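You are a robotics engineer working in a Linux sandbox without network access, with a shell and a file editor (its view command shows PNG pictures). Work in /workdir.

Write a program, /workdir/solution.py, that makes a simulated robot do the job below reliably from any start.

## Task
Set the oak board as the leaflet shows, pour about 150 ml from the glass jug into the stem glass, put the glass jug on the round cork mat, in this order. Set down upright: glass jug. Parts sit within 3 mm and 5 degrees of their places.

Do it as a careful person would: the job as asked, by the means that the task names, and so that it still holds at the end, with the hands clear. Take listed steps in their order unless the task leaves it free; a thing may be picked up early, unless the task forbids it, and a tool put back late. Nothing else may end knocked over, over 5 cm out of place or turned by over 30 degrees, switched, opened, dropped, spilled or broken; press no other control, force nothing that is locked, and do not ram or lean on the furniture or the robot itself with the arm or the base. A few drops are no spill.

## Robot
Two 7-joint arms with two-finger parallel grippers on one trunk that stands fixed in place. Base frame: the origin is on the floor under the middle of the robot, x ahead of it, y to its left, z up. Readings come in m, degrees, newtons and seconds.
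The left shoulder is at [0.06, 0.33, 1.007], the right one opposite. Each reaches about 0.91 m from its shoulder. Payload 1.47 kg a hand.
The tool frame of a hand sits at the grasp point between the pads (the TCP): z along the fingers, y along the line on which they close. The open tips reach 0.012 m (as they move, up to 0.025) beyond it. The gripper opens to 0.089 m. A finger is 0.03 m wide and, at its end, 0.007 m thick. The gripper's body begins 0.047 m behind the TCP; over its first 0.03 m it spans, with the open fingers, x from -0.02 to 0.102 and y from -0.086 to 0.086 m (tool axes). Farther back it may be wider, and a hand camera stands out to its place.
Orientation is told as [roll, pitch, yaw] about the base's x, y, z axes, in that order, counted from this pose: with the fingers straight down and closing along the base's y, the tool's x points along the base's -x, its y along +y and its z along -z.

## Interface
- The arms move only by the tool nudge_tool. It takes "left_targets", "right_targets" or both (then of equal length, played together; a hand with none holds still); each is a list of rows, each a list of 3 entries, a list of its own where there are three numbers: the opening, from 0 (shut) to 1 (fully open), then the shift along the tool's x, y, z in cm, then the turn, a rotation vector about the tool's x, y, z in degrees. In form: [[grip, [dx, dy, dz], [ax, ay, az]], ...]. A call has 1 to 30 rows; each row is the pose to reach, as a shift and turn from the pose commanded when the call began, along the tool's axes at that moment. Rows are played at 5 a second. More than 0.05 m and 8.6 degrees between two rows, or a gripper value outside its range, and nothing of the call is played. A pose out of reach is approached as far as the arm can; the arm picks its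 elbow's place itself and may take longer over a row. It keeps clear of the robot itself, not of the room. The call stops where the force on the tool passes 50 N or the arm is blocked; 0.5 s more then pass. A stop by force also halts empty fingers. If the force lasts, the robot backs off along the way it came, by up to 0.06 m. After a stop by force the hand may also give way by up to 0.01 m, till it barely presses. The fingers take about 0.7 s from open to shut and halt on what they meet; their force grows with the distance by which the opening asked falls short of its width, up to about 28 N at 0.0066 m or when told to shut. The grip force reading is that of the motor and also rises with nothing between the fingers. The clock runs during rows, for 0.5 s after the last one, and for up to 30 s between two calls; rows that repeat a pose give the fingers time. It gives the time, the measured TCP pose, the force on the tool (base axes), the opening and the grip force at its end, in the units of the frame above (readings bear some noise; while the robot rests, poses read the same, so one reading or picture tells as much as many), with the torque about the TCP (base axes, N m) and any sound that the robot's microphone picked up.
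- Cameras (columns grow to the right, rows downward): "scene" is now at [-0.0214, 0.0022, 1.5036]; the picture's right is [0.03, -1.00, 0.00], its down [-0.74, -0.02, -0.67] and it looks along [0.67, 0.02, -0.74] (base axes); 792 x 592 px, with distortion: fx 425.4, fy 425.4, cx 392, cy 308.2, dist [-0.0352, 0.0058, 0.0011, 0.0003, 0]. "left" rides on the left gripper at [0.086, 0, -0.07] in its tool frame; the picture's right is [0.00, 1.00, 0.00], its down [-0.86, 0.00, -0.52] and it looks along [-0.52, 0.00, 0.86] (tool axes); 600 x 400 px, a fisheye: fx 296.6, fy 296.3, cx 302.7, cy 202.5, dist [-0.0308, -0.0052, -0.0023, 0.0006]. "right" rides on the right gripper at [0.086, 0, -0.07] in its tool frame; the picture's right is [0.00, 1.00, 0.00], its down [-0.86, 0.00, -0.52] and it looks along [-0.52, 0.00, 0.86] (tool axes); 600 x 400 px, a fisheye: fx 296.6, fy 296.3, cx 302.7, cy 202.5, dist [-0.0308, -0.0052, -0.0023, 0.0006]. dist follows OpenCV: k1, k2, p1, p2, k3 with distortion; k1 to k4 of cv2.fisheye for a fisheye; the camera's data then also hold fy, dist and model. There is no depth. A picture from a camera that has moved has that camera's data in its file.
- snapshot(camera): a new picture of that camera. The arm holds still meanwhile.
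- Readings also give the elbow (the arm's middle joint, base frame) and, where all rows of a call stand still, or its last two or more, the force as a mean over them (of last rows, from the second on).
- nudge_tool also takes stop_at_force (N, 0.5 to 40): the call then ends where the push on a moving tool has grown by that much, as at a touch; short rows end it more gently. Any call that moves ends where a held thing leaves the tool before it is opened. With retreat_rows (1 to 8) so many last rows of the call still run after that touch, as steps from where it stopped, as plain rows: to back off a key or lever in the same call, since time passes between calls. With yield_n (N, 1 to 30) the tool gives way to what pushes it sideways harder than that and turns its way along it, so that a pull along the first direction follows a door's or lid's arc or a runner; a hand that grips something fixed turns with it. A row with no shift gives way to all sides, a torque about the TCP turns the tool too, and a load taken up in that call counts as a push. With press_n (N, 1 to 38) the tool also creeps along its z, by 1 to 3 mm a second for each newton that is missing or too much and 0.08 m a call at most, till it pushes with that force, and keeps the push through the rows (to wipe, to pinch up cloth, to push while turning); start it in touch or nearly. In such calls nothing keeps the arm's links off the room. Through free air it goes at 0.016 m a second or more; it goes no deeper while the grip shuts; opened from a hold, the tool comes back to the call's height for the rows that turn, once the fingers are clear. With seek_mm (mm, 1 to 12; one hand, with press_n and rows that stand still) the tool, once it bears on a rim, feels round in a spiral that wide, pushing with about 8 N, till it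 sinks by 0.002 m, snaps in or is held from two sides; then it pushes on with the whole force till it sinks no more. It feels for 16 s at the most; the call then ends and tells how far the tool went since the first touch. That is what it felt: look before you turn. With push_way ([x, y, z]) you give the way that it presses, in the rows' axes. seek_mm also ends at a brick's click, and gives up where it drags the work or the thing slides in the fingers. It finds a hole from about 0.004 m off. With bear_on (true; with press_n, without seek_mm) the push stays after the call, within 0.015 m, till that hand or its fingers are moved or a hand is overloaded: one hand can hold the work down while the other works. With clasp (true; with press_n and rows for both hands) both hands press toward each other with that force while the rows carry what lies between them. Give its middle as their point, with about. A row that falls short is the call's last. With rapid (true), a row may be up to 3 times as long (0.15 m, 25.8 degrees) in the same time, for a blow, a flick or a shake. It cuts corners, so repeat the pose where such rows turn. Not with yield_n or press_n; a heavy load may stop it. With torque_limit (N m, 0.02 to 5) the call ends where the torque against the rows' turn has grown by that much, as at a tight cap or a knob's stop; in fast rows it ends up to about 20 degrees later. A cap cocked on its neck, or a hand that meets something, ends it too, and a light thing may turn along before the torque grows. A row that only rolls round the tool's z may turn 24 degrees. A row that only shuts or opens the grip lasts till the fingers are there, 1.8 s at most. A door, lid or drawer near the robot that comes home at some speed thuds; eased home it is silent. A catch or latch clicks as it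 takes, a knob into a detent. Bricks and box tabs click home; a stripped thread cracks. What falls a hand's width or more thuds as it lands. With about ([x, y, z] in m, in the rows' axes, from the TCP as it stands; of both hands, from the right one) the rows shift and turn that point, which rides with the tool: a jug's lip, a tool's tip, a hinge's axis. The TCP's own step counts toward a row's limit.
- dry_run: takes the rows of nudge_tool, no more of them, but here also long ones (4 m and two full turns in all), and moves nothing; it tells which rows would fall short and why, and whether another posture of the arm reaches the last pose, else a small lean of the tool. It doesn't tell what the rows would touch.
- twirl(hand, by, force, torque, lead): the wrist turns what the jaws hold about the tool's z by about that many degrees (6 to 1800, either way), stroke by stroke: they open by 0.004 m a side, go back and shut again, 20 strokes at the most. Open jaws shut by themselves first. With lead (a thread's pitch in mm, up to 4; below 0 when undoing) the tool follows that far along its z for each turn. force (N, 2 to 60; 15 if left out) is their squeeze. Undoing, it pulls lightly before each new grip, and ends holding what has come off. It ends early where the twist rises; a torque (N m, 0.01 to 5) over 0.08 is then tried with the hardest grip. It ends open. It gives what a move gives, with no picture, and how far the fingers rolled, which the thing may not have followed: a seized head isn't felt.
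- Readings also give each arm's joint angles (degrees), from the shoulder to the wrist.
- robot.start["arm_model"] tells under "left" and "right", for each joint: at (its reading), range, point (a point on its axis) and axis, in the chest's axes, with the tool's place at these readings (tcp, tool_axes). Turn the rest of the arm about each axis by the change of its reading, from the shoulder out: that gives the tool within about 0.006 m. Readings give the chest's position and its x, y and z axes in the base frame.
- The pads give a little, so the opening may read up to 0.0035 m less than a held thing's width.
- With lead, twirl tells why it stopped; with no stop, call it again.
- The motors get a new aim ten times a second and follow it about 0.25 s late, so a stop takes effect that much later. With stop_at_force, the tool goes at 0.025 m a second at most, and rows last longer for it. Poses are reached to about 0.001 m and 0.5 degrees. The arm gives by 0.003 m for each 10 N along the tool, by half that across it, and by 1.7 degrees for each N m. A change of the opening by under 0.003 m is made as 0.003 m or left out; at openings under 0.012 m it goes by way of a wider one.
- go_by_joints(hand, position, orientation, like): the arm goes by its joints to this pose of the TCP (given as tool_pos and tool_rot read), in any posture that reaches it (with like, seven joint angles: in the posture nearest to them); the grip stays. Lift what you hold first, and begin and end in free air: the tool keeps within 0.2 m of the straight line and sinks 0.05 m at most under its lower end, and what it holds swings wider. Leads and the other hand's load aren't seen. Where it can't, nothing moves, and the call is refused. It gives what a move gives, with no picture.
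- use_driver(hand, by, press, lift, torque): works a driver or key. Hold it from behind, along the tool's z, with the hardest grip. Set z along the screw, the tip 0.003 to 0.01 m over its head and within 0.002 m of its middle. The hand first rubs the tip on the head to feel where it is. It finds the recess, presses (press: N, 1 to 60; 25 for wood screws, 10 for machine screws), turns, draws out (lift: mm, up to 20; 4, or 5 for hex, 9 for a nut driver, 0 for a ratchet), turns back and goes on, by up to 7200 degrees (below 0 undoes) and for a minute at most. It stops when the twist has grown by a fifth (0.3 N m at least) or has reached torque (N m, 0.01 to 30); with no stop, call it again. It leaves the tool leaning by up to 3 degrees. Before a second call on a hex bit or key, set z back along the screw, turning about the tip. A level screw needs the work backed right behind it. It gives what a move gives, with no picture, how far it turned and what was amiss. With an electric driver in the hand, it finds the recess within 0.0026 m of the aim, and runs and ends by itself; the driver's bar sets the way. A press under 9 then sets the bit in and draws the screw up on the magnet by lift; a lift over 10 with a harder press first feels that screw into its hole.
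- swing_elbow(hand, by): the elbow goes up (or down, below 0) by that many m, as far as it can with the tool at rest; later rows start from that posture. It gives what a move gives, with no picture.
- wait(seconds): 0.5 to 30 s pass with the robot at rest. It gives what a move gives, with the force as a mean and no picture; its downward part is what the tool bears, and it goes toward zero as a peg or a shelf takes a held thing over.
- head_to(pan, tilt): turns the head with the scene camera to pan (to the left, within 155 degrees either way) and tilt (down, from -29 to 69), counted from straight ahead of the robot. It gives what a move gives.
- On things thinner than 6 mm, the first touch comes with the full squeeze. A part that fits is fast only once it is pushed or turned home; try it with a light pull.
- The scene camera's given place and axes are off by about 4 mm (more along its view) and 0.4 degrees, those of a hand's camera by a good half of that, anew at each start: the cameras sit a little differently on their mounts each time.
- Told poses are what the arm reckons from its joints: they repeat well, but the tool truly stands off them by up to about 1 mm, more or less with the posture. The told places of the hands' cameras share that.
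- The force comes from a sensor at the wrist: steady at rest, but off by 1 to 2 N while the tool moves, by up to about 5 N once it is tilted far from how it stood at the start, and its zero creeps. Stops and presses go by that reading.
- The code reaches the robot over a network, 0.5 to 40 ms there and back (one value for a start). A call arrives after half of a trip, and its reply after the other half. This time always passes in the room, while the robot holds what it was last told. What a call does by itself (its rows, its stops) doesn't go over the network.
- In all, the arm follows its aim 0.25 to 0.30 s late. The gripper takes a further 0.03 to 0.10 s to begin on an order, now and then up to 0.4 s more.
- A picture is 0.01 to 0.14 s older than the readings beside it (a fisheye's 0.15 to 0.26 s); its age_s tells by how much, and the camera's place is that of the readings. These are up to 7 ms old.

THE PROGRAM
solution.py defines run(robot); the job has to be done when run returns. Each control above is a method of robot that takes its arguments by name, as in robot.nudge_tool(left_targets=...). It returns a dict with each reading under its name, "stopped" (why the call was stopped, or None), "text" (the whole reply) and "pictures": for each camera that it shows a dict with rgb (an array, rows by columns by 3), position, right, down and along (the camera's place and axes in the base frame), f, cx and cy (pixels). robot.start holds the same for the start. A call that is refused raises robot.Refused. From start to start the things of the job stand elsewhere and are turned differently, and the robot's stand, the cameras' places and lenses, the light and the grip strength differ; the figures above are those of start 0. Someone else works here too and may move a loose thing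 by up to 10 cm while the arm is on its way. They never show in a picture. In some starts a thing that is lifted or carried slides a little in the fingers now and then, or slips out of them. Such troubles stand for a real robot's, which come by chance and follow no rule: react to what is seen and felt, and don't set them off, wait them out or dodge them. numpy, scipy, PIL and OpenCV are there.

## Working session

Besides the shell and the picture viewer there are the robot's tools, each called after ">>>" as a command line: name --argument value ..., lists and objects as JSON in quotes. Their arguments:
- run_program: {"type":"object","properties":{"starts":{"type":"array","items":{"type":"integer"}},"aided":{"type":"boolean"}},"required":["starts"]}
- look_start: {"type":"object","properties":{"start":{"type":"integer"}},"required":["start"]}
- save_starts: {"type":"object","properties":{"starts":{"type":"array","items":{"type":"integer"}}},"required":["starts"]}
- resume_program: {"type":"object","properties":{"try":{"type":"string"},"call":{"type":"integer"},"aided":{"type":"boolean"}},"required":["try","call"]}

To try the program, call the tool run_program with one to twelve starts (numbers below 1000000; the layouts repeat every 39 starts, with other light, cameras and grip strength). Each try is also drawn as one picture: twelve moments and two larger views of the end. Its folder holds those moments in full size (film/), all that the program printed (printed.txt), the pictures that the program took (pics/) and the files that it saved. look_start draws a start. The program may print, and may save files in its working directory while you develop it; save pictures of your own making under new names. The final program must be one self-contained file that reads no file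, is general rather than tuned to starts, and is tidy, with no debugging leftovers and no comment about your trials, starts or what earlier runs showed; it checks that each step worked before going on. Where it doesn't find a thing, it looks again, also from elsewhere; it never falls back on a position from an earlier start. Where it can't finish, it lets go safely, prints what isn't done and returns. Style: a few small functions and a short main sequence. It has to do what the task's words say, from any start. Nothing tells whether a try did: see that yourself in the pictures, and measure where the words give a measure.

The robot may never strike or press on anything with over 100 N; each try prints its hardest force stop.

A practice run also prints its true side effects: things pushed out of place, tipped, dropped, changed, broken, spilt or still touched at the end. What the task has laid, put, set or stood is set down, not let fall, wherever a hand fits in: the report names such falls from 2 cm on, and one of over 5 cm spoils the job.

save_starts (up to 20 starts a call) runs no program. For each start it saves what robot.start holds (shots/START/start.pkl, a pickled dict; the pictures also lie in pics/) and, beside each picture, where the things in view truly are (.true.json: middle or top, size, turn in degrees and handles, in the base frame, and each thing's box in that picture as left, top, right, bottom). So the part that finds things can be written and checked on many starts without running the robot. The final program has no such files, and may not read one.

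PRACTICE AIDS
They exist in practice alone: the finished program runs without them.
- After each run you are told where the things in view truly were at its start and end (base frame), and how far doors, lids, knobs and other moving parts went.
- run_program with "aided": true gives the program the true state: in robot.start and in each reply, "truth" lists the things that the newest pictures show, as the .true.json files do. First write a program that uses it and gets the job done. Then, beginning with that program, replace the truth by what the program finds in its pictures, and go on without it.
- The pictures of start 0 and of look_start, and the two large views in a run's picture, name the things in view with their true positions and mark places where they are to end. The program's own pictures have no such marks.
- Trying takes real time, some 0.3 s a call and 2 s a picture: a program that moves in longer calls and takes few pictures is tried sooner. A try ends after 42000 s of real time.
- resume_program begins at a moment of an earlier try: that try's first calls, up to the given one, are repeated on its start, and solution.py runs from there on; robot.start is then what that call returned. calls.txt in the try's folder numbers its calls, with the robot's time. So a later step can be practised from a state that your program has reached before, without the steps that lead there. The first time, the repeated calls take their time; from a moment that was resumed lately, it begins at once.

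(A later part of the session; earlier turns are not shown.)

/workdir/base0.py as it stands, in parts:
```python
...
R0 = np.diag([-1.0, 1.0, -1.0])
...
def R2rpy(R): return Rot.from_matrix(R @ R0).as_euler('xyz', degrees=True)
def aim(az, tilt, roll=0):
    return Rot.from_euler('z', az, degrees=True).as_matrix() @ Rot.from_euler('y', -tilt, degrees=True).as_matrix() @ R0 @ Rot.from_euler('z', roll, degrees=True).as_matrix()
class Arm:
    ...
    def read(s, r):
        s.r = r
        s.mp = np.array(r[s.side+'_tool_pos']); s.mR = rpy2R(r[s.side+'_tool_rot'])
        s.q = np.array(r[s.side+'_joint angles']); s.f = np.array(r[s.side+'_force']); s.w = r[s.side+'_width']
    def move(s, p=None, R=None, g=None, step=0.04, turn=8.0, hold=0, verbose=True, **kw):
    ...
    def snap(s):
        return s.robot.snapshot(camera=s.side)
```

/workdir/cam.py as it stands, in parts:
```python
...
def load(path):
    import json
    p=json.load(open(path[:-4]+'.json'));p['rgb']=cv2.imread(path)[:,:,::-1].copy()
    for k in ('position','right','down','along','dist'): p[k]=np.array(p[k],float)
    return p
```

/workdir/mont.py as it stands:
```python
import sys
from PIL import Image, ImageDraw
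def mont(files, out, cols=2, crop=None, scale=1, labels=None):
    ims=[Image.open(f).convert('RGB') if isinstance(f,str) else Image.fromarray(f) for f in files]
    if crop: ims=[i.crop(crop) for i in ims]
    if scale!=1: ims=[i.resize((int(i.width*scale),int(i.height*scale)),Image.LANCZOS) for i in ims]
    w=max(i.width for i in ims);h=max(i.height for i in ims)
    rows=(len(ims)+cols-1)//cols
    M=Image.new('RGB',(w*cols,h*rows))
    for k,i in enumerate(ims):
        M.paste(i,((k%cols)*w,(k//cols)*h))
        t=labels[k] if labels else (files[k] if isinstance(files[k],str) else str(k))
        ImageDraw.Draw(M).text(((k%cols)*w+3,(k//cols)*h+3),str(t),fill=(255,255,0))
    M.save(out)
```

View /workdir/v/a.png

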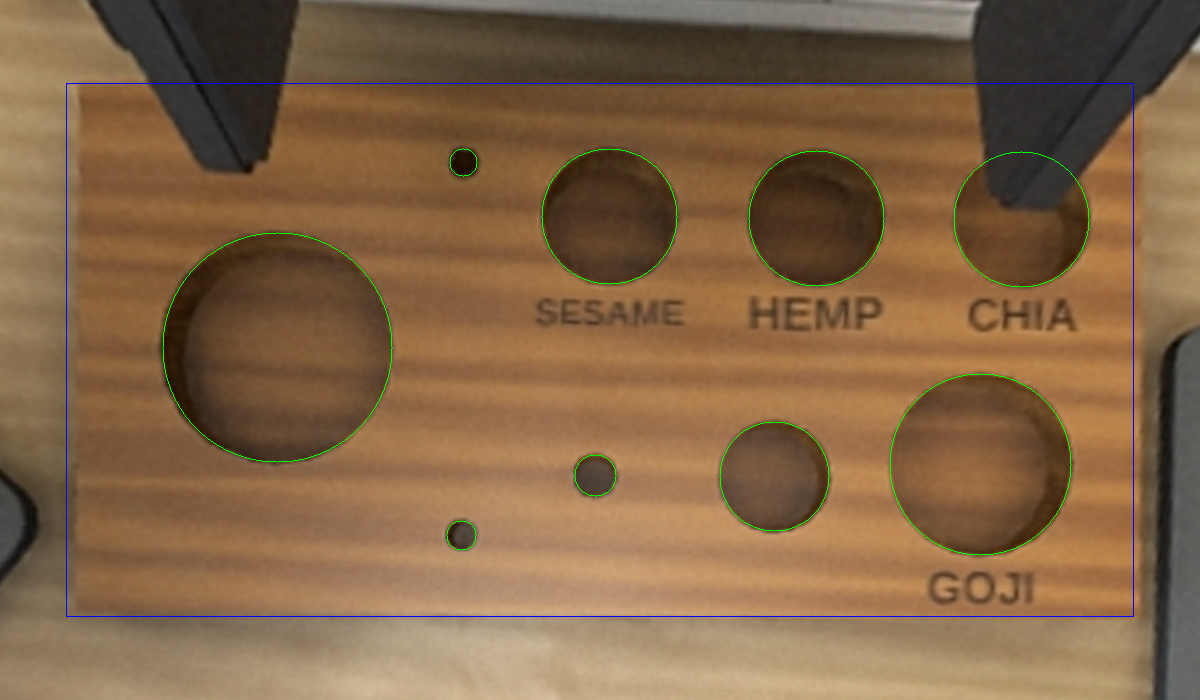

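```bash
cd /workdir
cat >> base0.py <<'E'
def frame(az, pitch, roll=0):
    return aim(az, 90-pitch, 180+roll)
def campose(target, dist, az, elev):
    R = frame(az, elev-31.1)
    return np.array(target)-R@np.array([-0.517, 0, 0.856])*dist-R@np.array([0.086, 0, -0.07]), R
LOG=[]
def jump(a, p, R, like=None):
    kw = {} if like is None else dict(like=list(like))
    try:
        r = a.robot.go_by_joints(hand=a.side, position=list(p), orientation=list(R2rpy(R)), **kw)
    except a.robot.Refused as e:
        print('refused', e); return
    a.read(r); a.p, a.R = np.array(p, float), R
    print('jump', a.side, r['time'], a.q, np.round(1000*(a.mp-a.p), 1), r['stopped'])
def go(a, p, R=None, **kw):
    q0, p0, Ra = a.q.copy(), a.p.copy(), a.R.copy()
    R = a.R if R is None else R
    r = a.move(p, R, **kw)
    LOG.append(dict(side=a.side, q0=q0, p0=p0, R0=Ra, p1=np.array(p), R1=R, q1=a.q.copy(), mp=a.mp, mR=a.mR, t=r['time']))
    pickle.dump(LOG, open('log.pkl', 'wb'))
    return r
def truth(r, name):
    return [x for x in r['truth'] if name in x['name']][0]
E
cat base0.py > solution.py; cat >> solution.py <<'E'
def run(robot):
    L, R = Arm(robot,'left'), Arm(robot,'right')
    s=robot.start
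    print(type(s['truth']))
    C=lambda n: np.array(truth(s,n)['centre'])
    HL,HR=[0.40,0.40,1.05],[0.40,-0.40,1.05]
    jump(R,HR,frame(0,65),[0,-20,0,80,0,80,0]); jump(L,HL,frame(0,65),[0,-20,0,80,0,80,0])
    robot.snapshot(camera='scene')
    B=C('oak')+[0,0,0.012]
    for a,H,sg in ((L,HL,-1),(R,HR,1)):
        for d,az,el in [(0.3,0,80),(0.28,sg*60,60),(0.22,sg*100,85),(0.25,-sg*30,90),(0.3,sg*20,45)]:
            go(a,*campose(B,d,az,el)); a.snap()
        go(a,H,frame(0,65))
    for n,d,az,el in [('strawberry',0.16,30,90),('strawberry',0.15,0,62),('scoop',0.16,0,90),('scoop',0.16,0,62),('dish',0.19,0,50),('hemp',0.2,0,42),('sesame',0.2,0,45)]:
        go(R,*campose(C(n)+[0,0,0.012],d,az,el)); R.snap()
    go(R,HR,frame(0,65))
    for n,d,az,el in [('jug',0.25,0,90),('jug',0.25,60,60),('jug',0.25,90,45),('stem',0.3,90,50),('stem',0.3,60,70),('stem',0.3,0,90),('green',0.36,0,90)]:
        go(L,*campose(C(n),d,az,el)); L.snap()
    go(L,[0.45,0.06,1.12],frame(-90,0))
    for roll in (0,90,180):
        for g in (1,0.3):
            go(L,[0.45,0.06,1.12],frame(-60,0,roll-90),g=g,hold=4)
            robot.head_to(pan=15,tilt=35)
            robot.snapshot(camera='scene')
E
```

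```text
(no output)
```

>>> run_program --starts '[15]' --aided true

```text
start 15: the program ran to its end; ended at 93 s after 73 calls; force stops 0; side effects: none; picture: runs/004_start15/film.png
truly, at the start (base frame, m): oak board middle [0.569, 0.011, 0.752], turned -87.0 degrees; stem glass middle [0.469, 0.448, 0.833], turned 53.0 degrees; jar of sesame seeds middle [0.525, -0.335, 0.79], turned 147.0 degrees; jar of hemp seeds middle [0.535, -0.263, 0.79], turned -73.0 degrees; jar of chia seeds middle [0.393, -0.388, 0.79], turned 32.0 degrees; covered dish of goji berries middle [0.447, -0.275, 0.77], turned -115.0 degrees; garnish strawberry middle [0.409, -0.179, 0.761], turned 92.0 degrees; wooden seed scoop middle [0.375, -0.268, 0.762], turned 90.0 degrees; red paper straw middle [0.561, 0.303, 0.759], turned 143.0 degrees; green paper straw middle [0.529, 0.327, 0.759], turned 143.0 degrees; glass jug middle [0.388, 0.341, 0.808], turned 143.0 degrees; round cork mat top [0.388, 0.014, 0.748], turned -75.0 degrees
truly, at the end (base frame, m): oak board middle [0.569, 0.011, 0.752], turned -87.0 degrees; stem glass middle [0.469, 0.448, 0.833], turned 53.0 degrees; jar of sesame seeds middle [0.525, -0.335, 0.79], turned 147.0 degrees; jar of hemp seeds middle [0.535, -0.263, 0.79], turned -73.0 degrees; jar of chia seeds middle [0.393, -0.388, 0.79], turned 32.0 degrees; covered dish of goji berries middle [0.447, -0.275, 0.77], turned -115.0 degrees; garnish strawberry middle [0.409, -0.179, 0.761], turned 92.0 degrees; wooden seed scoop middle [0.375, -0.268, 0.762], turned 90.0 degrees; red paper straw middle [0.561, 0.303, 0.759], turned 143.0 degrees; green paper straw middle [0.529, 0.327, 0.759], turned 143.0 degrees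; glass jug middle [0.388, 0.341, 0.808], turned 143.0 degrees; round cork mat top [0.388, 0.014, 0.748], turned -75.0 degrees; dark grey board middle [0.465, -0.294, 0.749], turned -88.0 degrees; round cork mat middle [0.388, 0.014, 0.744], turned -75.0 degrees; serving leaflet middle [0.779, -0.003, 0.873], turned -90.0 degrees
0, 0.0, 1.0]]
head pan, tilt: [5.0, 52.9]
left t 57.6 err [-112.3   -8.2  -26.1] [-16.12  11.82 -45.23] q [ 103.7  117.6 -126.7  151.8 -110.   -79.   175.2] f [0.  0.8 0.5] w 0.0888 None []
time: 57.6
left_tool_pos: [0.3567, 0.2855, 0.9328]
left_tool_rot: [-7.2, 51.9, -142.1]
left_force: [0.0, 0.8, 0.5]
left_ft_torque: [-0.11, 0.05, -0.08]
left_width: 0.0888
left_finger_force: 0.0
left_joint angles: [103.7, 117.6, -126.7, 151.8, -110.0, -79.0, 175.2]
left_elbow: [0.036, 0.0542, 0.8992]
left hand out of reach, approached as far as the arm can: row 1 (row 1: joint 2, 7 at its end (1 is at the shoulder); short by 0.003 m and 2.0 degrees)
right_tool_pos: [0.3462, -0.2198, 0.8087]
right_tool_rot: [-0.1, 48.5, -179.8]
right_force: [0.5, -1.6, 0.3]
right_ft_torque: [0.16, 0.08, 0.18]
right_width: 0.0888
right_finger_force: 0.1
right_joint angles: [131.2, 91.1, -86.6, 181.0, -46.1, -62.2, 119.9]
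right_elbow: [-0.0941, -0.0749, 0.9978]
left joints allow a turn about the tool's z of: [20.0, 0.0]
chest position: [0.0, -0.0002, 1.007]
chest axes: [[1.0, 0.0, 0.0], [0.0, 1.0, 0.0], [0.0, 0.0, 1.0]]
head pan, tilt: [5.0, 52.9]
left t 59.6 err [-0.9 -0.5  1. ] [ 0.05 -0.1  -0.38] q [  70.8  108.6 -138.   135.8 -108.3  -85.1  175. ] f [0.2 0.7 0.5] w 0.0888 None []
left t 61.9 err [-1.  -0.9  0.4] [-0.09 -0.2   0.05] q [  59.1   45.3 -122.   128.8 -110.9  -77.1   95.1] f [-0.2  0.4  0.4] w 0.0888 None []
left t 64.1 err [-1.4  0.8  1.5] [-0.09 -0.3   0.05] q [  73.4   54.5 -117.6  124.6 -105.9  -73.9  116. ] f [-0.4  0.3  0.4] w 0.0888 None []
left t 67.3 err [-1.6  0.6  0.4] [-0. -0. -0.] q [ 128.1  -41.  -112.6  115.  -112.5  -58.1   49.8] f [-2.2  1.5  0.2] w 0.0888 None []
left t 71.8 err [-0.8  0.3  1. ] [ 0.11 -0.4  -0.2 ] q [ 98.1 -35.7 -82.4 153.7 -52.8 -44.   89.2] f [-2.4  1.3  1. ] w 0.0888 None []
left t 75.3 err [-0.7  0.2  1.5] [ 0.11 -0.4  -0.2 ] q [ 98.1 -35.7 -82.3 153.7 -52.9 -43.9  89.3] f [-2.5  1.5  1.1] w 0.0268 None []
left t 80.2 err [-1.4  0.   0.9] [ 0.04 -0.2  -0.  ] q [ 89.6  -6.4 -80.6 149.2 -57.5 -66.3  22.2] f [-2.9  1.6  0.9] w 0.0884 None []
left t 83.4 err [-1.4  0.1  0.9] [ 0.04 -0.2  -0.  ] q [ 89.6  -6.4 -80.6 149.2 -57.5 -66.3  22.2] f [-2.6  1.6  1. ] w 0.0264 None []
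left t 88.2 err [-1.3 -0.1  0.7] [ 0.01 -0.22 -0.  ] q [ 77.5  -2.2 -69.4 148.7 -57.1 -69.4 -65. ] f [-2.6  1.7  1. ] w 0.0888 None []
left t 91.5 err [-1.3 -0.1  0.7] [ 0.01 -0.22 -0.  ] q [ 77.5  -2.2 -69.4 148.7 -57.1 -69.4 -65. ] f [-2.6  1.6  1. ] w 0.0268 None []
```

```bash
cd /workdir; ls runs; d=$(ls -d runs/* | tail -1); grep -E "^(left t|right t|jump|refu)|reach|Trace|Error" $d/printed.txt | cut -c1-150; ls $d/pics/*.png | xargs -n1 basename | tr '\n' ' '
```

```text
003_start15
004_start15
jump right 4.2 [ 53.8 -72.6 -41.7 145.1 -52.9  77.8  31.6] [ 0.  -0.2  0. ] None
jump left 8.4 [ 53.9 -72.7 -41.8 145.  -52.9  77.9  31.2] [ 0.1 -0.1  0.1] None
left t 11.2 err [-0.5 -0.  -0.3] [-0.08  0.2   0.33] q [ 85.2   1.1 -43.9 129.7 -58.5  29.9  89.1] f [-0.3  0.5  0.6] w 0.0888 None []
left t 14.8 err [-0.7  0.   0.3] [ 0.07 -0.13 -0.04] q [ 47.4  37.7 -53.  135.3 -65.5 -78.3  32.3] f [-2.1  0.8  0.4] w 0.0888 None []
left t 16.8 err [-0.   0.9 -1.1] [0.13 0.14 0.08] q [  29.5   67.6  -48.    50.8 -100.8  -88.6   68.5] f [-0.7  1.   0.3] w 0.0888 None []
left t 20.4 err [ 7.3 13.5 -7. ] [ -0.59  -1.02 -27.12] q [  81.7   89.6 -111.2   89.   -86.8  -79.4  176. ] f [-0.5  0.3  0.7] w 0.0888 None []
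left hand out of reach, approached as far as the arm can: row 14 (row 14: joint 7 at its end (1 is at the shoulder); short by 0.003 m and 4.0 degrees)
left t 21.9 err [ 59.1 -26.9  11.4] [ 2.59 19.93  9.45] q [ 114.3   99.5 -103.6  142.3  -58.4  -62.2  139.6] f [-1.3  0.5  0.5] w 0.0888 None []
left hand out of reach, approached as far as the arm can: row 4 (row 4: the arm would meet the robot's body; short by 0.004 m and 1.0 degrees)
left t 24.7 err [-0.2  1.1 -1.3] [-0.45 -0.2  -0.01] q [  72.2   45.5 -129.6  126.9 -122.5  -78.8  107.3] f [0.1 0.3 0.3] w 0.0888 None []
right t 27.9 err [-0.6  0.4 -0.6] [-0.08 -0.1   0.03] q [ 85.2   4.6 -42.1 126.8 -55.5  29.8  88.5] f [ 0.4 -1.4  0.7] w 0.0888 None []
right t 31.6 err [-0.4 -0.1  1. ] [ 0.09 -0.05 -0.2 ] q [ 47.7  35.  -49.4 135.7 -63.8 -73.8  32.1] f [ 0.9 -1.3  2.3] w 0.0888 None []
right t 33.7 err [-0.3 -0.5 -0.9] [-0.03  0.16 -0.08] q [  29.5   69.1  -46.8   45.6 -100.8  -87.7   73. ] f [0.4 0.5 1.4] w 0.0888 None []
right t 37.1 err [  9.3 -15.1  -8.2] [ 0.85 -1.17 30.68] q [  83.5   81.2 -102.5   85.7  -94.4  -71.2  175.3] f [ 0.1 -1.1  0.6] w 0.0888 None []
right hand out of reach, approached as far as the arm can: row 14 (row 14: joint 7 at its end (1 is at the shoulder); short by 0.005 m and 8.0 degrees
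right t 38.5 err [57.7 25.8 11.3] [-3.07 19.13 -8.11] q [ 117.    93.6 -101.3  140.9  -58.8  -55.6  136.7] f [ 0.7 -1.7  1.1] w 0.0888 None []
right hand out of reach, approached as far as the arm can: row 4 (row 4: the arm would meet the robot's body; short by 0.015 m and 5.0 degrees)
right t 42.1 err [ 2.1  0.5 -0.4] [ 0.18 -0.2   0.28] q [  71.8   46.  -129.2  126.6 -122.   -79.2  107.1] f [ 0.3 -1.4  0.6] w 0.0888 None []
right t 44.3 err [ 1.   0.6 -0.7] [-0.3   0.17  0.3 ] q [  99.6   44.1 -100.7  164.2  -76.7  -55.5   65.9] f [ 1.2 -1.1  1.2] w 0.0888 None []
right t 46.1 err [1.2 0.  0.4] [0.1  0.   0.27] q [140.2  66.8 -58.7 179.9  10.2 -36.4  92.3] f [ 0.5 -2.1  0.7] w 0.0888 None []
right t 47.7 err [ 11.2  53.6 -20.4] [  0.12 -16.9    0.36] q [131.5  82.7 -88.3 181.  -44.8 -55.9 113.8] f [ 0.3 -1.9  0.3] w 0.0888 None []
right hand out of reach, approached as far as the arm can: row 2 (row 2: the arm would meet the robot's body; short by 0.009 m and 3.0 degrees)
right t 49.3 err [30.3 48.   3.1] [ 0.04 10.5   0.28] q [131.3  91.2 -86.6 181.  -46.1 -62.1 120. ] f [ 0.6 -1.6  0.5] w 0.0888 None []
right hand out of reach, approached as far as the arm can: row 1 (row 1: the arm would meet the robot's body; short by 0.026 m and 5.0 degrees)
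right t 50.1 err [-17.1  55.3 -14.9] [1.00e-02 2.25e+01 2.80e-01] q [131.3  91.2 -86.6 181.  -46.1 -62.1 120. ] f [ 0.7 -2.   0.6] w 0.0888 None []
right hand out of reach, approached as far as the arm can: row 1 (row 1: the arm would meet the robot's body; short by 0.02 m and 8.0 degrees)
right t 50.9 err [-92.7  43.2 -29.5] [-1.00e-02  3.05e+01  2.90e-01] q [131.3  91.2 -86.6 181.  -46.1 -62.1 120. ] f [ 0.  -1.9  0.4] w 0.0888 None []
right hand out of reach, approached as far as the arm can: row 1 (row 1: the arm would meet the robot's body; short by 0.027 m and 8.0 degrees)
right t 51.7 err [-84.7 115.2 -34.5] [-0.   27.5   0.29] q [131.3  91.2 -86.6 181.  -46.1 -62.1 120. ] f [ 0.4 -1.8  0.4] w 0.0888 None []
right hand out of reach, approached as far as the arm can: row 1 (row 1: the arm would meet the robot's body; short by 0.037 m and 7.0 degrees)
right t 52.5 err [ -53.8  180.2 -241.3] [  0.12 -23.6    0.26] q [131.3  91.2 -86.6 181.  -46.1 -62.1 120. ] f [ 0.8 -1.8  0.5] w 0.0888 None []
right hand out of reach, approached as far as the arm can: row 1 (row 1: the arm would meet the robot's body; short by 0.038 m and 3.0 degrees)
left t 53.9 err [-0.3  0.4 -0.5] [ 0.  -0.1  0.1] q [  91.5   59.7 -137.9  158.4 -111.5  -70.1   96.9] f [-0.8  0.3  0.6] w 0.0888 None []
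left t 56.0 err [ 5.4 34.6 13.2] [ -5.89  10.01 -21.8 ] q [ 105.9  118.5 -129.   158.1 -107.7  -80.9  166.8] f [-0.6  0.3  0.5] w 0.0888 None []
left hand out of reach, approached as far as the arm can: row 6 (row 6: the arm would meet the robot's body; short by 0.004 m and 3.0 degrees)
left t 56.8 err [-46.9  72.9  44.3] [-22.54  15.2  -50.45] q [ 105.8  118.3 -129.1  158.2 -107.7  -80.8  166.6] f [-0.2  0.5  0.5] w 0.0888 None []
left hand out of reach, approached as far as the arm can: row 1 (row 1: the arm would meet the robot's body; short by 0.012 m and 7.0 degrees)
left t 57.6 err [-112.3   -8.2  -26.1] [-16.12  11.82 -45.23] q [ 103.7  117.6 -126.7  151.8 -110.   -79.   175.2] f [0.  0.8 0.5] w 0.0888 None []
left hand out of reach, approached as far as the arm can: row 1 (row 1: joint 2, 7 at its end (1 is at the shoulder); short by 0.003 m and 2.0 degrees
left t 59.6 err [-0.9 -0.5  1. ] [ 0.05 -0.1  -0.38] q [  70.8  108.6 -138.   135.8 -108.3  -85.1  175. ] f [0.2 0.7 0.5] w 0.0888 None []
left t 61.9 err [-1.  -0.9  0.4] [-0.09 -0.2   0.05] q [  59.1   45.3 -122.   128.8 -110.9  -77.1   95.1] f [-0.2  0.4  0.4] w 0.0888 None []
left t 64.1 err [-1.4  0.8  1.5] [-0.09 -0.3   0.05] q [  73.4   54.5 -117.6  124.6 -105.9  -73.9  116. ] f [-0.4  0.3  0.4] w 0.0888 None []
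left t 67.3 err [-1.6  0.6  0.4] [-0. -0. -0.] q [ 128.1  -41.  -112.6  115.  -112.5  -58.1   49.8] f [-2.2  1.5  0.2] w 0.0888 None []
left t 71.8 err [-0.8  0.3  1. ] [ 0.11 -0.4  -0.2 ] q [ 98.1 -35.7 -82.4 153.7 -52.8 -44.   89.2] f [-2.4  1.3  1. ] w 0.0888 None []
left t 75.3 err [-0.7  0.2  1.5] [ 0.11 -0.4  -0.2 ] q [ 98.1 -35.7 -82.3 153.7 -52.9 -43.9  89.3] f [-2.5  1.5  1.1] w 0.0268 None []
left t 80.2 err [-1.4  0.   0.9] [ 0.04 -0.2  -0.  ] q [ 89.6  -6.4 -80.6 149.2 -57.5 -66.3  22.2] f [-2.9  1.6  0.9] w 0.0884 None []
left t 83.4 err [-1.4  0.1  0.9] [ 0.04 -0.2  -0.  ] q [ 89.6  -6.4 -80.6 149.2 -57.5 -66.3  22.2] f [-2.6  1.6  1. ] w 0.0264 None []
left t 88.2 err [-1.3 -0.1  0.7] [ 0.01 -0.22 -0.  ] q [ 77.5  -2.2 -69.4 148.7 -57.1 -69.4 -65. ] f [-2.6  1.7  1. ] w 0.0888 None []
left t 91.5 err [-1.3 -0.1  0.7] [ 0.01 -0.22 -0.  ] q [ 77.5  -2.2 -69.4 148.7 -57.1 -69.4 -65. ] f [-2.6  1.6  1. ] w 0.0268 None []
000_left.png 000_right.png 000_scene.png 004_scene.png 006_left.png 009_left.png 011_left.png 014_left.png 016_left.png 020_right.png 022_right.png 025_right.png 027_right.png 029_right.png 033_right.png 035_right.png 038_right.png 040_right.png 042_right.png 044_right.png 046_right.png 050_left.png 052_left.png 054_left.png 056_left.png 059_left.png 061_left.png 063_left.png 069_scene.png 072_scene.png 075_scene.png 078_scene.png 081_scene.png 084_scene.png 
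```

```bash
cd /workdir; cat > kin.py <<'E'
import numpy as np, pickle
from scipy.spatial.transform import Rotation as Rot
def skew(a): return np.array([[0,-a[2],a[1]],[a[2],0,-a[0]],[-a[1],a[0],0]])
class Kin:
    def __init__(s,start,side):
        m=start['arm_model'][side];c=np.array(start['chest position'])
        s.at=np.radians(m['at']);s.lim=np.radians(m['range']);s.pt=np.array(m['point'])+c
        s.ax=np.array(m['axis']);s.ax/=np.linalg.norm(s.ax,axis=1,keepdims=True)
        s.tcp=np.array(m['tcp'])+c;s.R=Rot.from_matrix(np.array(m['tool_axes']).T).as_matrix()
        s.K=[skew(a) for a in s.ax]
    def fk(s,q):
        q=np.atleast_2d(q);n=len(q);R=np.tile(np.eye(3),(n,1,1));t=np.zeros((n,3));P=[];A=[]
        for j in range(7):
            p=R@s.pt[j]+t;P.append(p);A.append(R@s.ax[j])
            d=(q[:,j]-s.at[j])[:,None,None];K=s.K[j]
            R=R@(np.eye(3)+np.sin(d)*K+(1-np.cos(d))*(K@K));t=p-R@s.pt[j]
        return R@s.tcp+t,R@s.R,np.stack(P,1),np.stack(A,1)
    def jac(s,q):
        p,R,P,A=s.fk(q)
        return p,R,P,np.concatenate([np.cross(A,p[:,None]-P),A],2).transpose(0,2,1)
E
python3 - <<'E'
from kin import *
np.set_printoptions(precision=1,suppress=True,linewidth=200)
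st=pickle.load(open('shots/15/start.pkl','rb'));L=pickle.load(open('runs/004_start15/log.pkl','rb'))
for e in L:
    if np.linalg.norm(e['mp']-e['p1'])>0.004: continue
    k=Kin(st,e['side']);q=np.radians(e['q0'])[None]
    rv=Rot.from_matrix(e['R0'].T@e['R1']).as_rotvec()
    for t in np.linspace(0,1,60):
        for it in range(2):
            p,R,P,J=k.jac(q);Rt=e['R0']@Rot.from_rotvec(rv*t).as_matrix()
            err=np.r_[e['p0']+t*(e['p1']-e['p0'])-p[0],Rot.from_matrix(Rt@R[0].T).as_rotvec()]
            q=q+np.linalg.pinv(J[0])@err
    p,R,P,A=k.fk(np.radians(e['q1']))
    print(e['side'],np.degrees(q[0])-e['q1'],'fkerr',1000*(p[0]-e['mp']),'elbow sim',1000*k.fk(q)[2][0,3],'real',1000*P[0,3],'before',1000*k.fk(np.radians(e['q0']))[2][0,3])
from mont import mont
d='runs/004_start15/pics/'
mont([d+f'{i:03d}_scene.png' for i in (4,69,72,75,78,81)],'v/a.png',3,scale=0.75)
E
```

```text
left [ 1.4 -0.  -1.6  0.1 -0.4 -0.3  0. ] fkerr [ 0.2 -0.1  0.3] elbow sim [  99.8  289.8 1299.3] real [  99.9  289.6 1299.3] before [ -69.7  567.1 1131.5]
left [   3.5  -36.4   15.6    7.7 -186.5  120.7  187.8] fkerr [ 0.2 -0.4  0.6] elbow sim [ 115.1  312.5 1299.1] real [ 229.1  207.9 1219.6] before [  99.9  289.6 1299.3]
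left [ 1.2  0.8 -3.6  0.6  3.2 -1.4 -0.6] fkerr [-0.  -0.6 -0.2] elbow sim [ 325.6  219.7 1084.4] real [ 326.7  223.7 1086.2] before [ 229.1  207.9 1219.6]
left [-13.7  14.5   0.4   1.8   9.9 -14.7  -9.1] fkerr [ 0.1 -0.1 -0. ] elbow sim [ 218.6  148.7 1182.1] real [ 155.3  165.5 1236.3] before [-13.3  43.5 970.8]
right [ 1.6  0.1 -1.8  0.   0.5 -0.2 -0.4] fkerr [-0.3  0.6  0.2] elbow sim [  99.8 -270.8 1296. ] real [ 100.3 -271.  1295.9] before [ -70. -567. 1132.]
right [  -9.7  -32.8   28.7    5.9 -184.7  113.9  187.4] fkerr [ 0.1 -0.4 -0.1] elbow sim [ 119.  -307.6 1297.9] real [ 221.4 -212.  1227.4] before [ 100.3 -271.  1295.9]
right [ 0.4  0.6 -1.8 -0.4  1.7 -0.7 -0. ] fkerr [-0.1 -0.3  0.2] elbow sim [ 328.3 -221.4 1076.1] real [ 328.3 -222.4 1078. ] before [ 221.4 -212.  1227.4]
right [-7.9  8.2  0.2  1.3  5.6 -8.2 -5.4] fkerr [ 0.1 -0.  -0.4] elbow sim [ 192.7 -152.  1205.1] real [ 157.3 -164.6 1234.4] before [-27.1 -45.7 998.9]
right [-0.2  1.1 -0.   0.4  0.6 -1.3  0.1] fkerr [-0.  -0.1  0. ] elbow sim [  78.  -123.5 1220.4] real [  78.1 -127.4 1224.2] before [ 157.3 -164.6 1234.4]
right [ 1.9  1.4 -1.7  0.1 -3.7  1.4  3.4] fkerr [-0.3  0.4 -0.1] elbow sim [-134.3 -121.3 1091.9] real [-126.4 -116.5 1097.4] before [  78.1 -127.4 1224.2]
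left [ 0.1 -0.1 -0.  -0.1 -0.2  0.   0.1] fkerr [ 0.5 -0.2  0.3] elbow sim [  88.8   95.8 1188.8] real [  89.1   95.6 1188.5] before [ 155.3  165.5 1236.3]
left [ 6.9 -7.1  5.4 -1.3 -5.3  8.4  4.4] fkerr [-0.1  0.2  0.2] elbow sim [160.4  50.5 983.2] real [188.6  67.3 950.5] before [ 36.   53.4 899. ]
left [ -9.8  12.5   0.5   0.8   8.2 -12.7  -4.7] fkerr [ 0.   0.2 -0. ] elbow sim [ 246.1  181.8 1186.2] real [ 195.1  190.7 1232.9] before [188.6  67.3 950.5]
left [-2.1  3.2 -0.1 -0.1  2.3 -3.1 -0.7] fkerr [-0.1  0.2 -0.1] elbow sim [ 179.3  122.3 1184. ] real [ 168.7  128.  1197. ] before [ 195.1  190.7 1232.9]
left [-77.   74.8  55.2   0.1  42.2 -52.3  -1.5] fkerr [ 0.3 -0.1  0.3] elbow sim [ 211.6  212.2 1234.7] real [ 226.2  463.1 1215. ] before [ 168.7  128.  1197. ]
left [ 0.3 -0.2 -0.   0.1  0.6  0.1 -0.3] fkerr [ 0.6  0.3 -0.2] elbow sim [ 135.7  486.7 1248.4] real [ 134.8  486.2 1249. ] before [ 226.2  463.1 1215. ]
left [ 0.2  0.1 -0.2  0.1  0.5 -0.2 -0.1] fkerr [-0.2 -0.4 -0.7] elbow sim [ 135.4  485.4 1249.4] real [ 134.8  486.1 1249.1] before [ 134.8  486.2 1249. ]
left [ 2.2  0.6 -2.3 -0.2 -0.  -0.3  0.6] fkerr [0.3 0.2 0.8] elbow sim [ 112.8  351.6 1299.2] real [ 111.6  354.3 1299.2] before [ 134.8  486.1 1249.1]
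left [ 1.3  1.4 -1.7 -0.3  0.  -1.   1.1] fkerr [0.3 0.1 0.8] elbow sim [ 112.3  347.3 1299.6] real [ 111.6  354.3 1299.2] before [ 111.6  354.3 1299.2]
left [ 5.3  0.3 -5.4 -0.3 -0.1 -0.2  0.4] fkerr [ 0.2 -0.2 -0.3] elbow sim [ 110.8  332.3 1300.4] real [ 109.5  333.4 1300.6] before [ 111.6  354.3 1299.2]
left [-0.   0.8 -0.3 -0.3 -0.1 -0.7  0.7] fkerr [ 0.2 -0.2 -0.3] elbow sim [ 110.5  329.6 1300.4] real [ 109.5  333.4 1300.6] before [ 109.5  333.4 1300.6]
```

View /workdir/v/a.png

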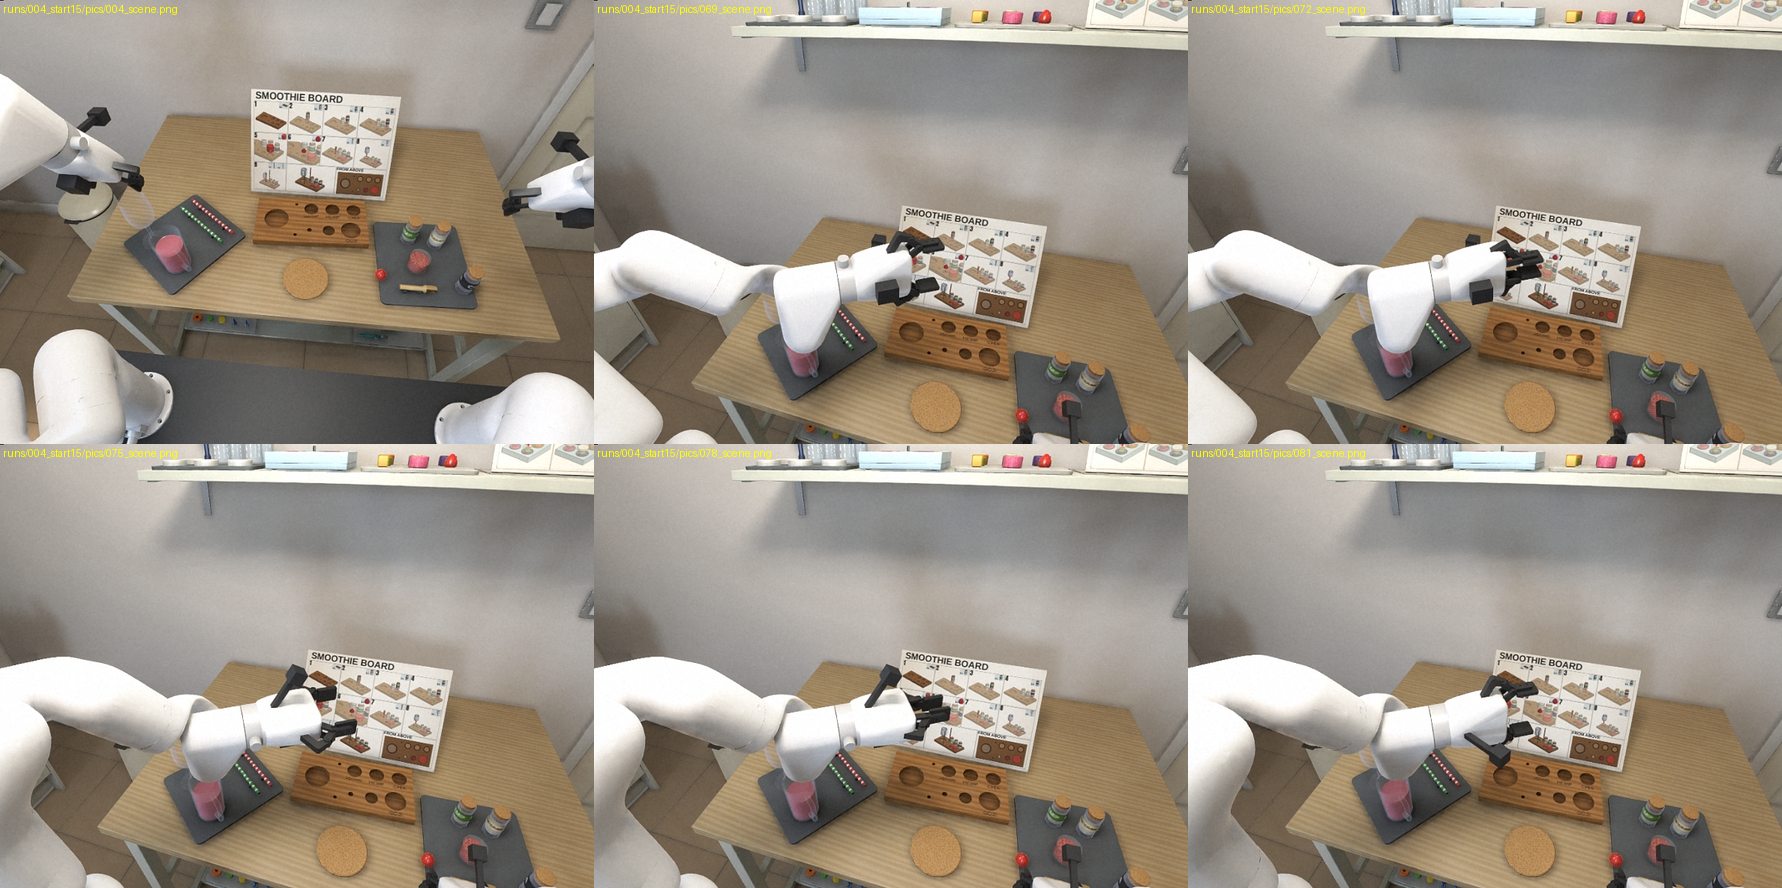

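View /workdir/runs/004_start15/film.png

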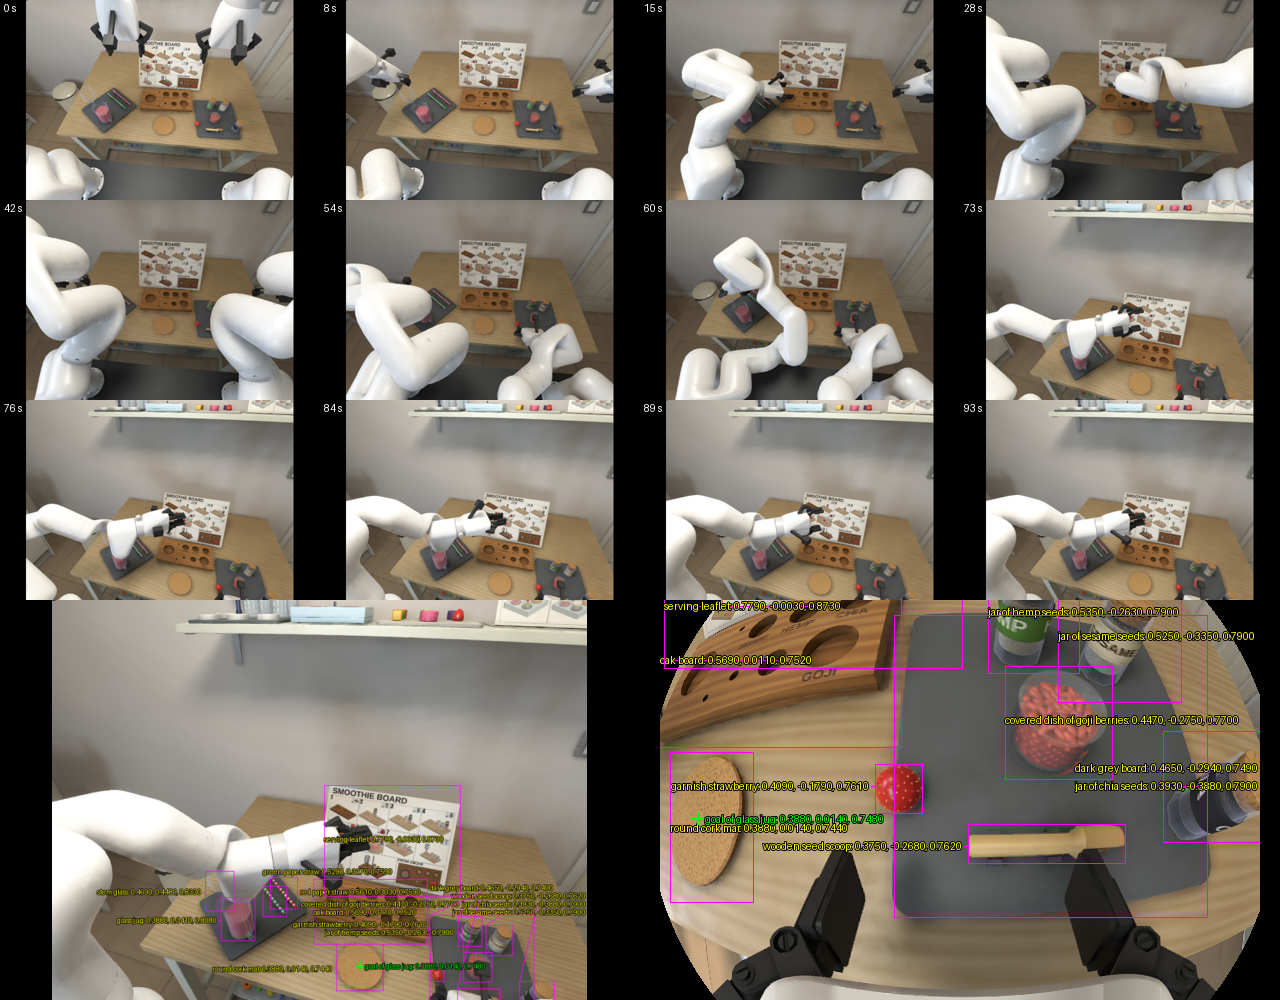

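```bash
cd /workdir
python3 -c "
from mont import mont
d='runs/004_start15/pics/'
mont([d+f'{i:03d}_right.png' for i in (33,35,42)]+[d+f'{i:03d}_left.png' for i in (50,52,54,59,61,63)],'v/a.png',3,scale=1)
"
```

```text
(no output)
```

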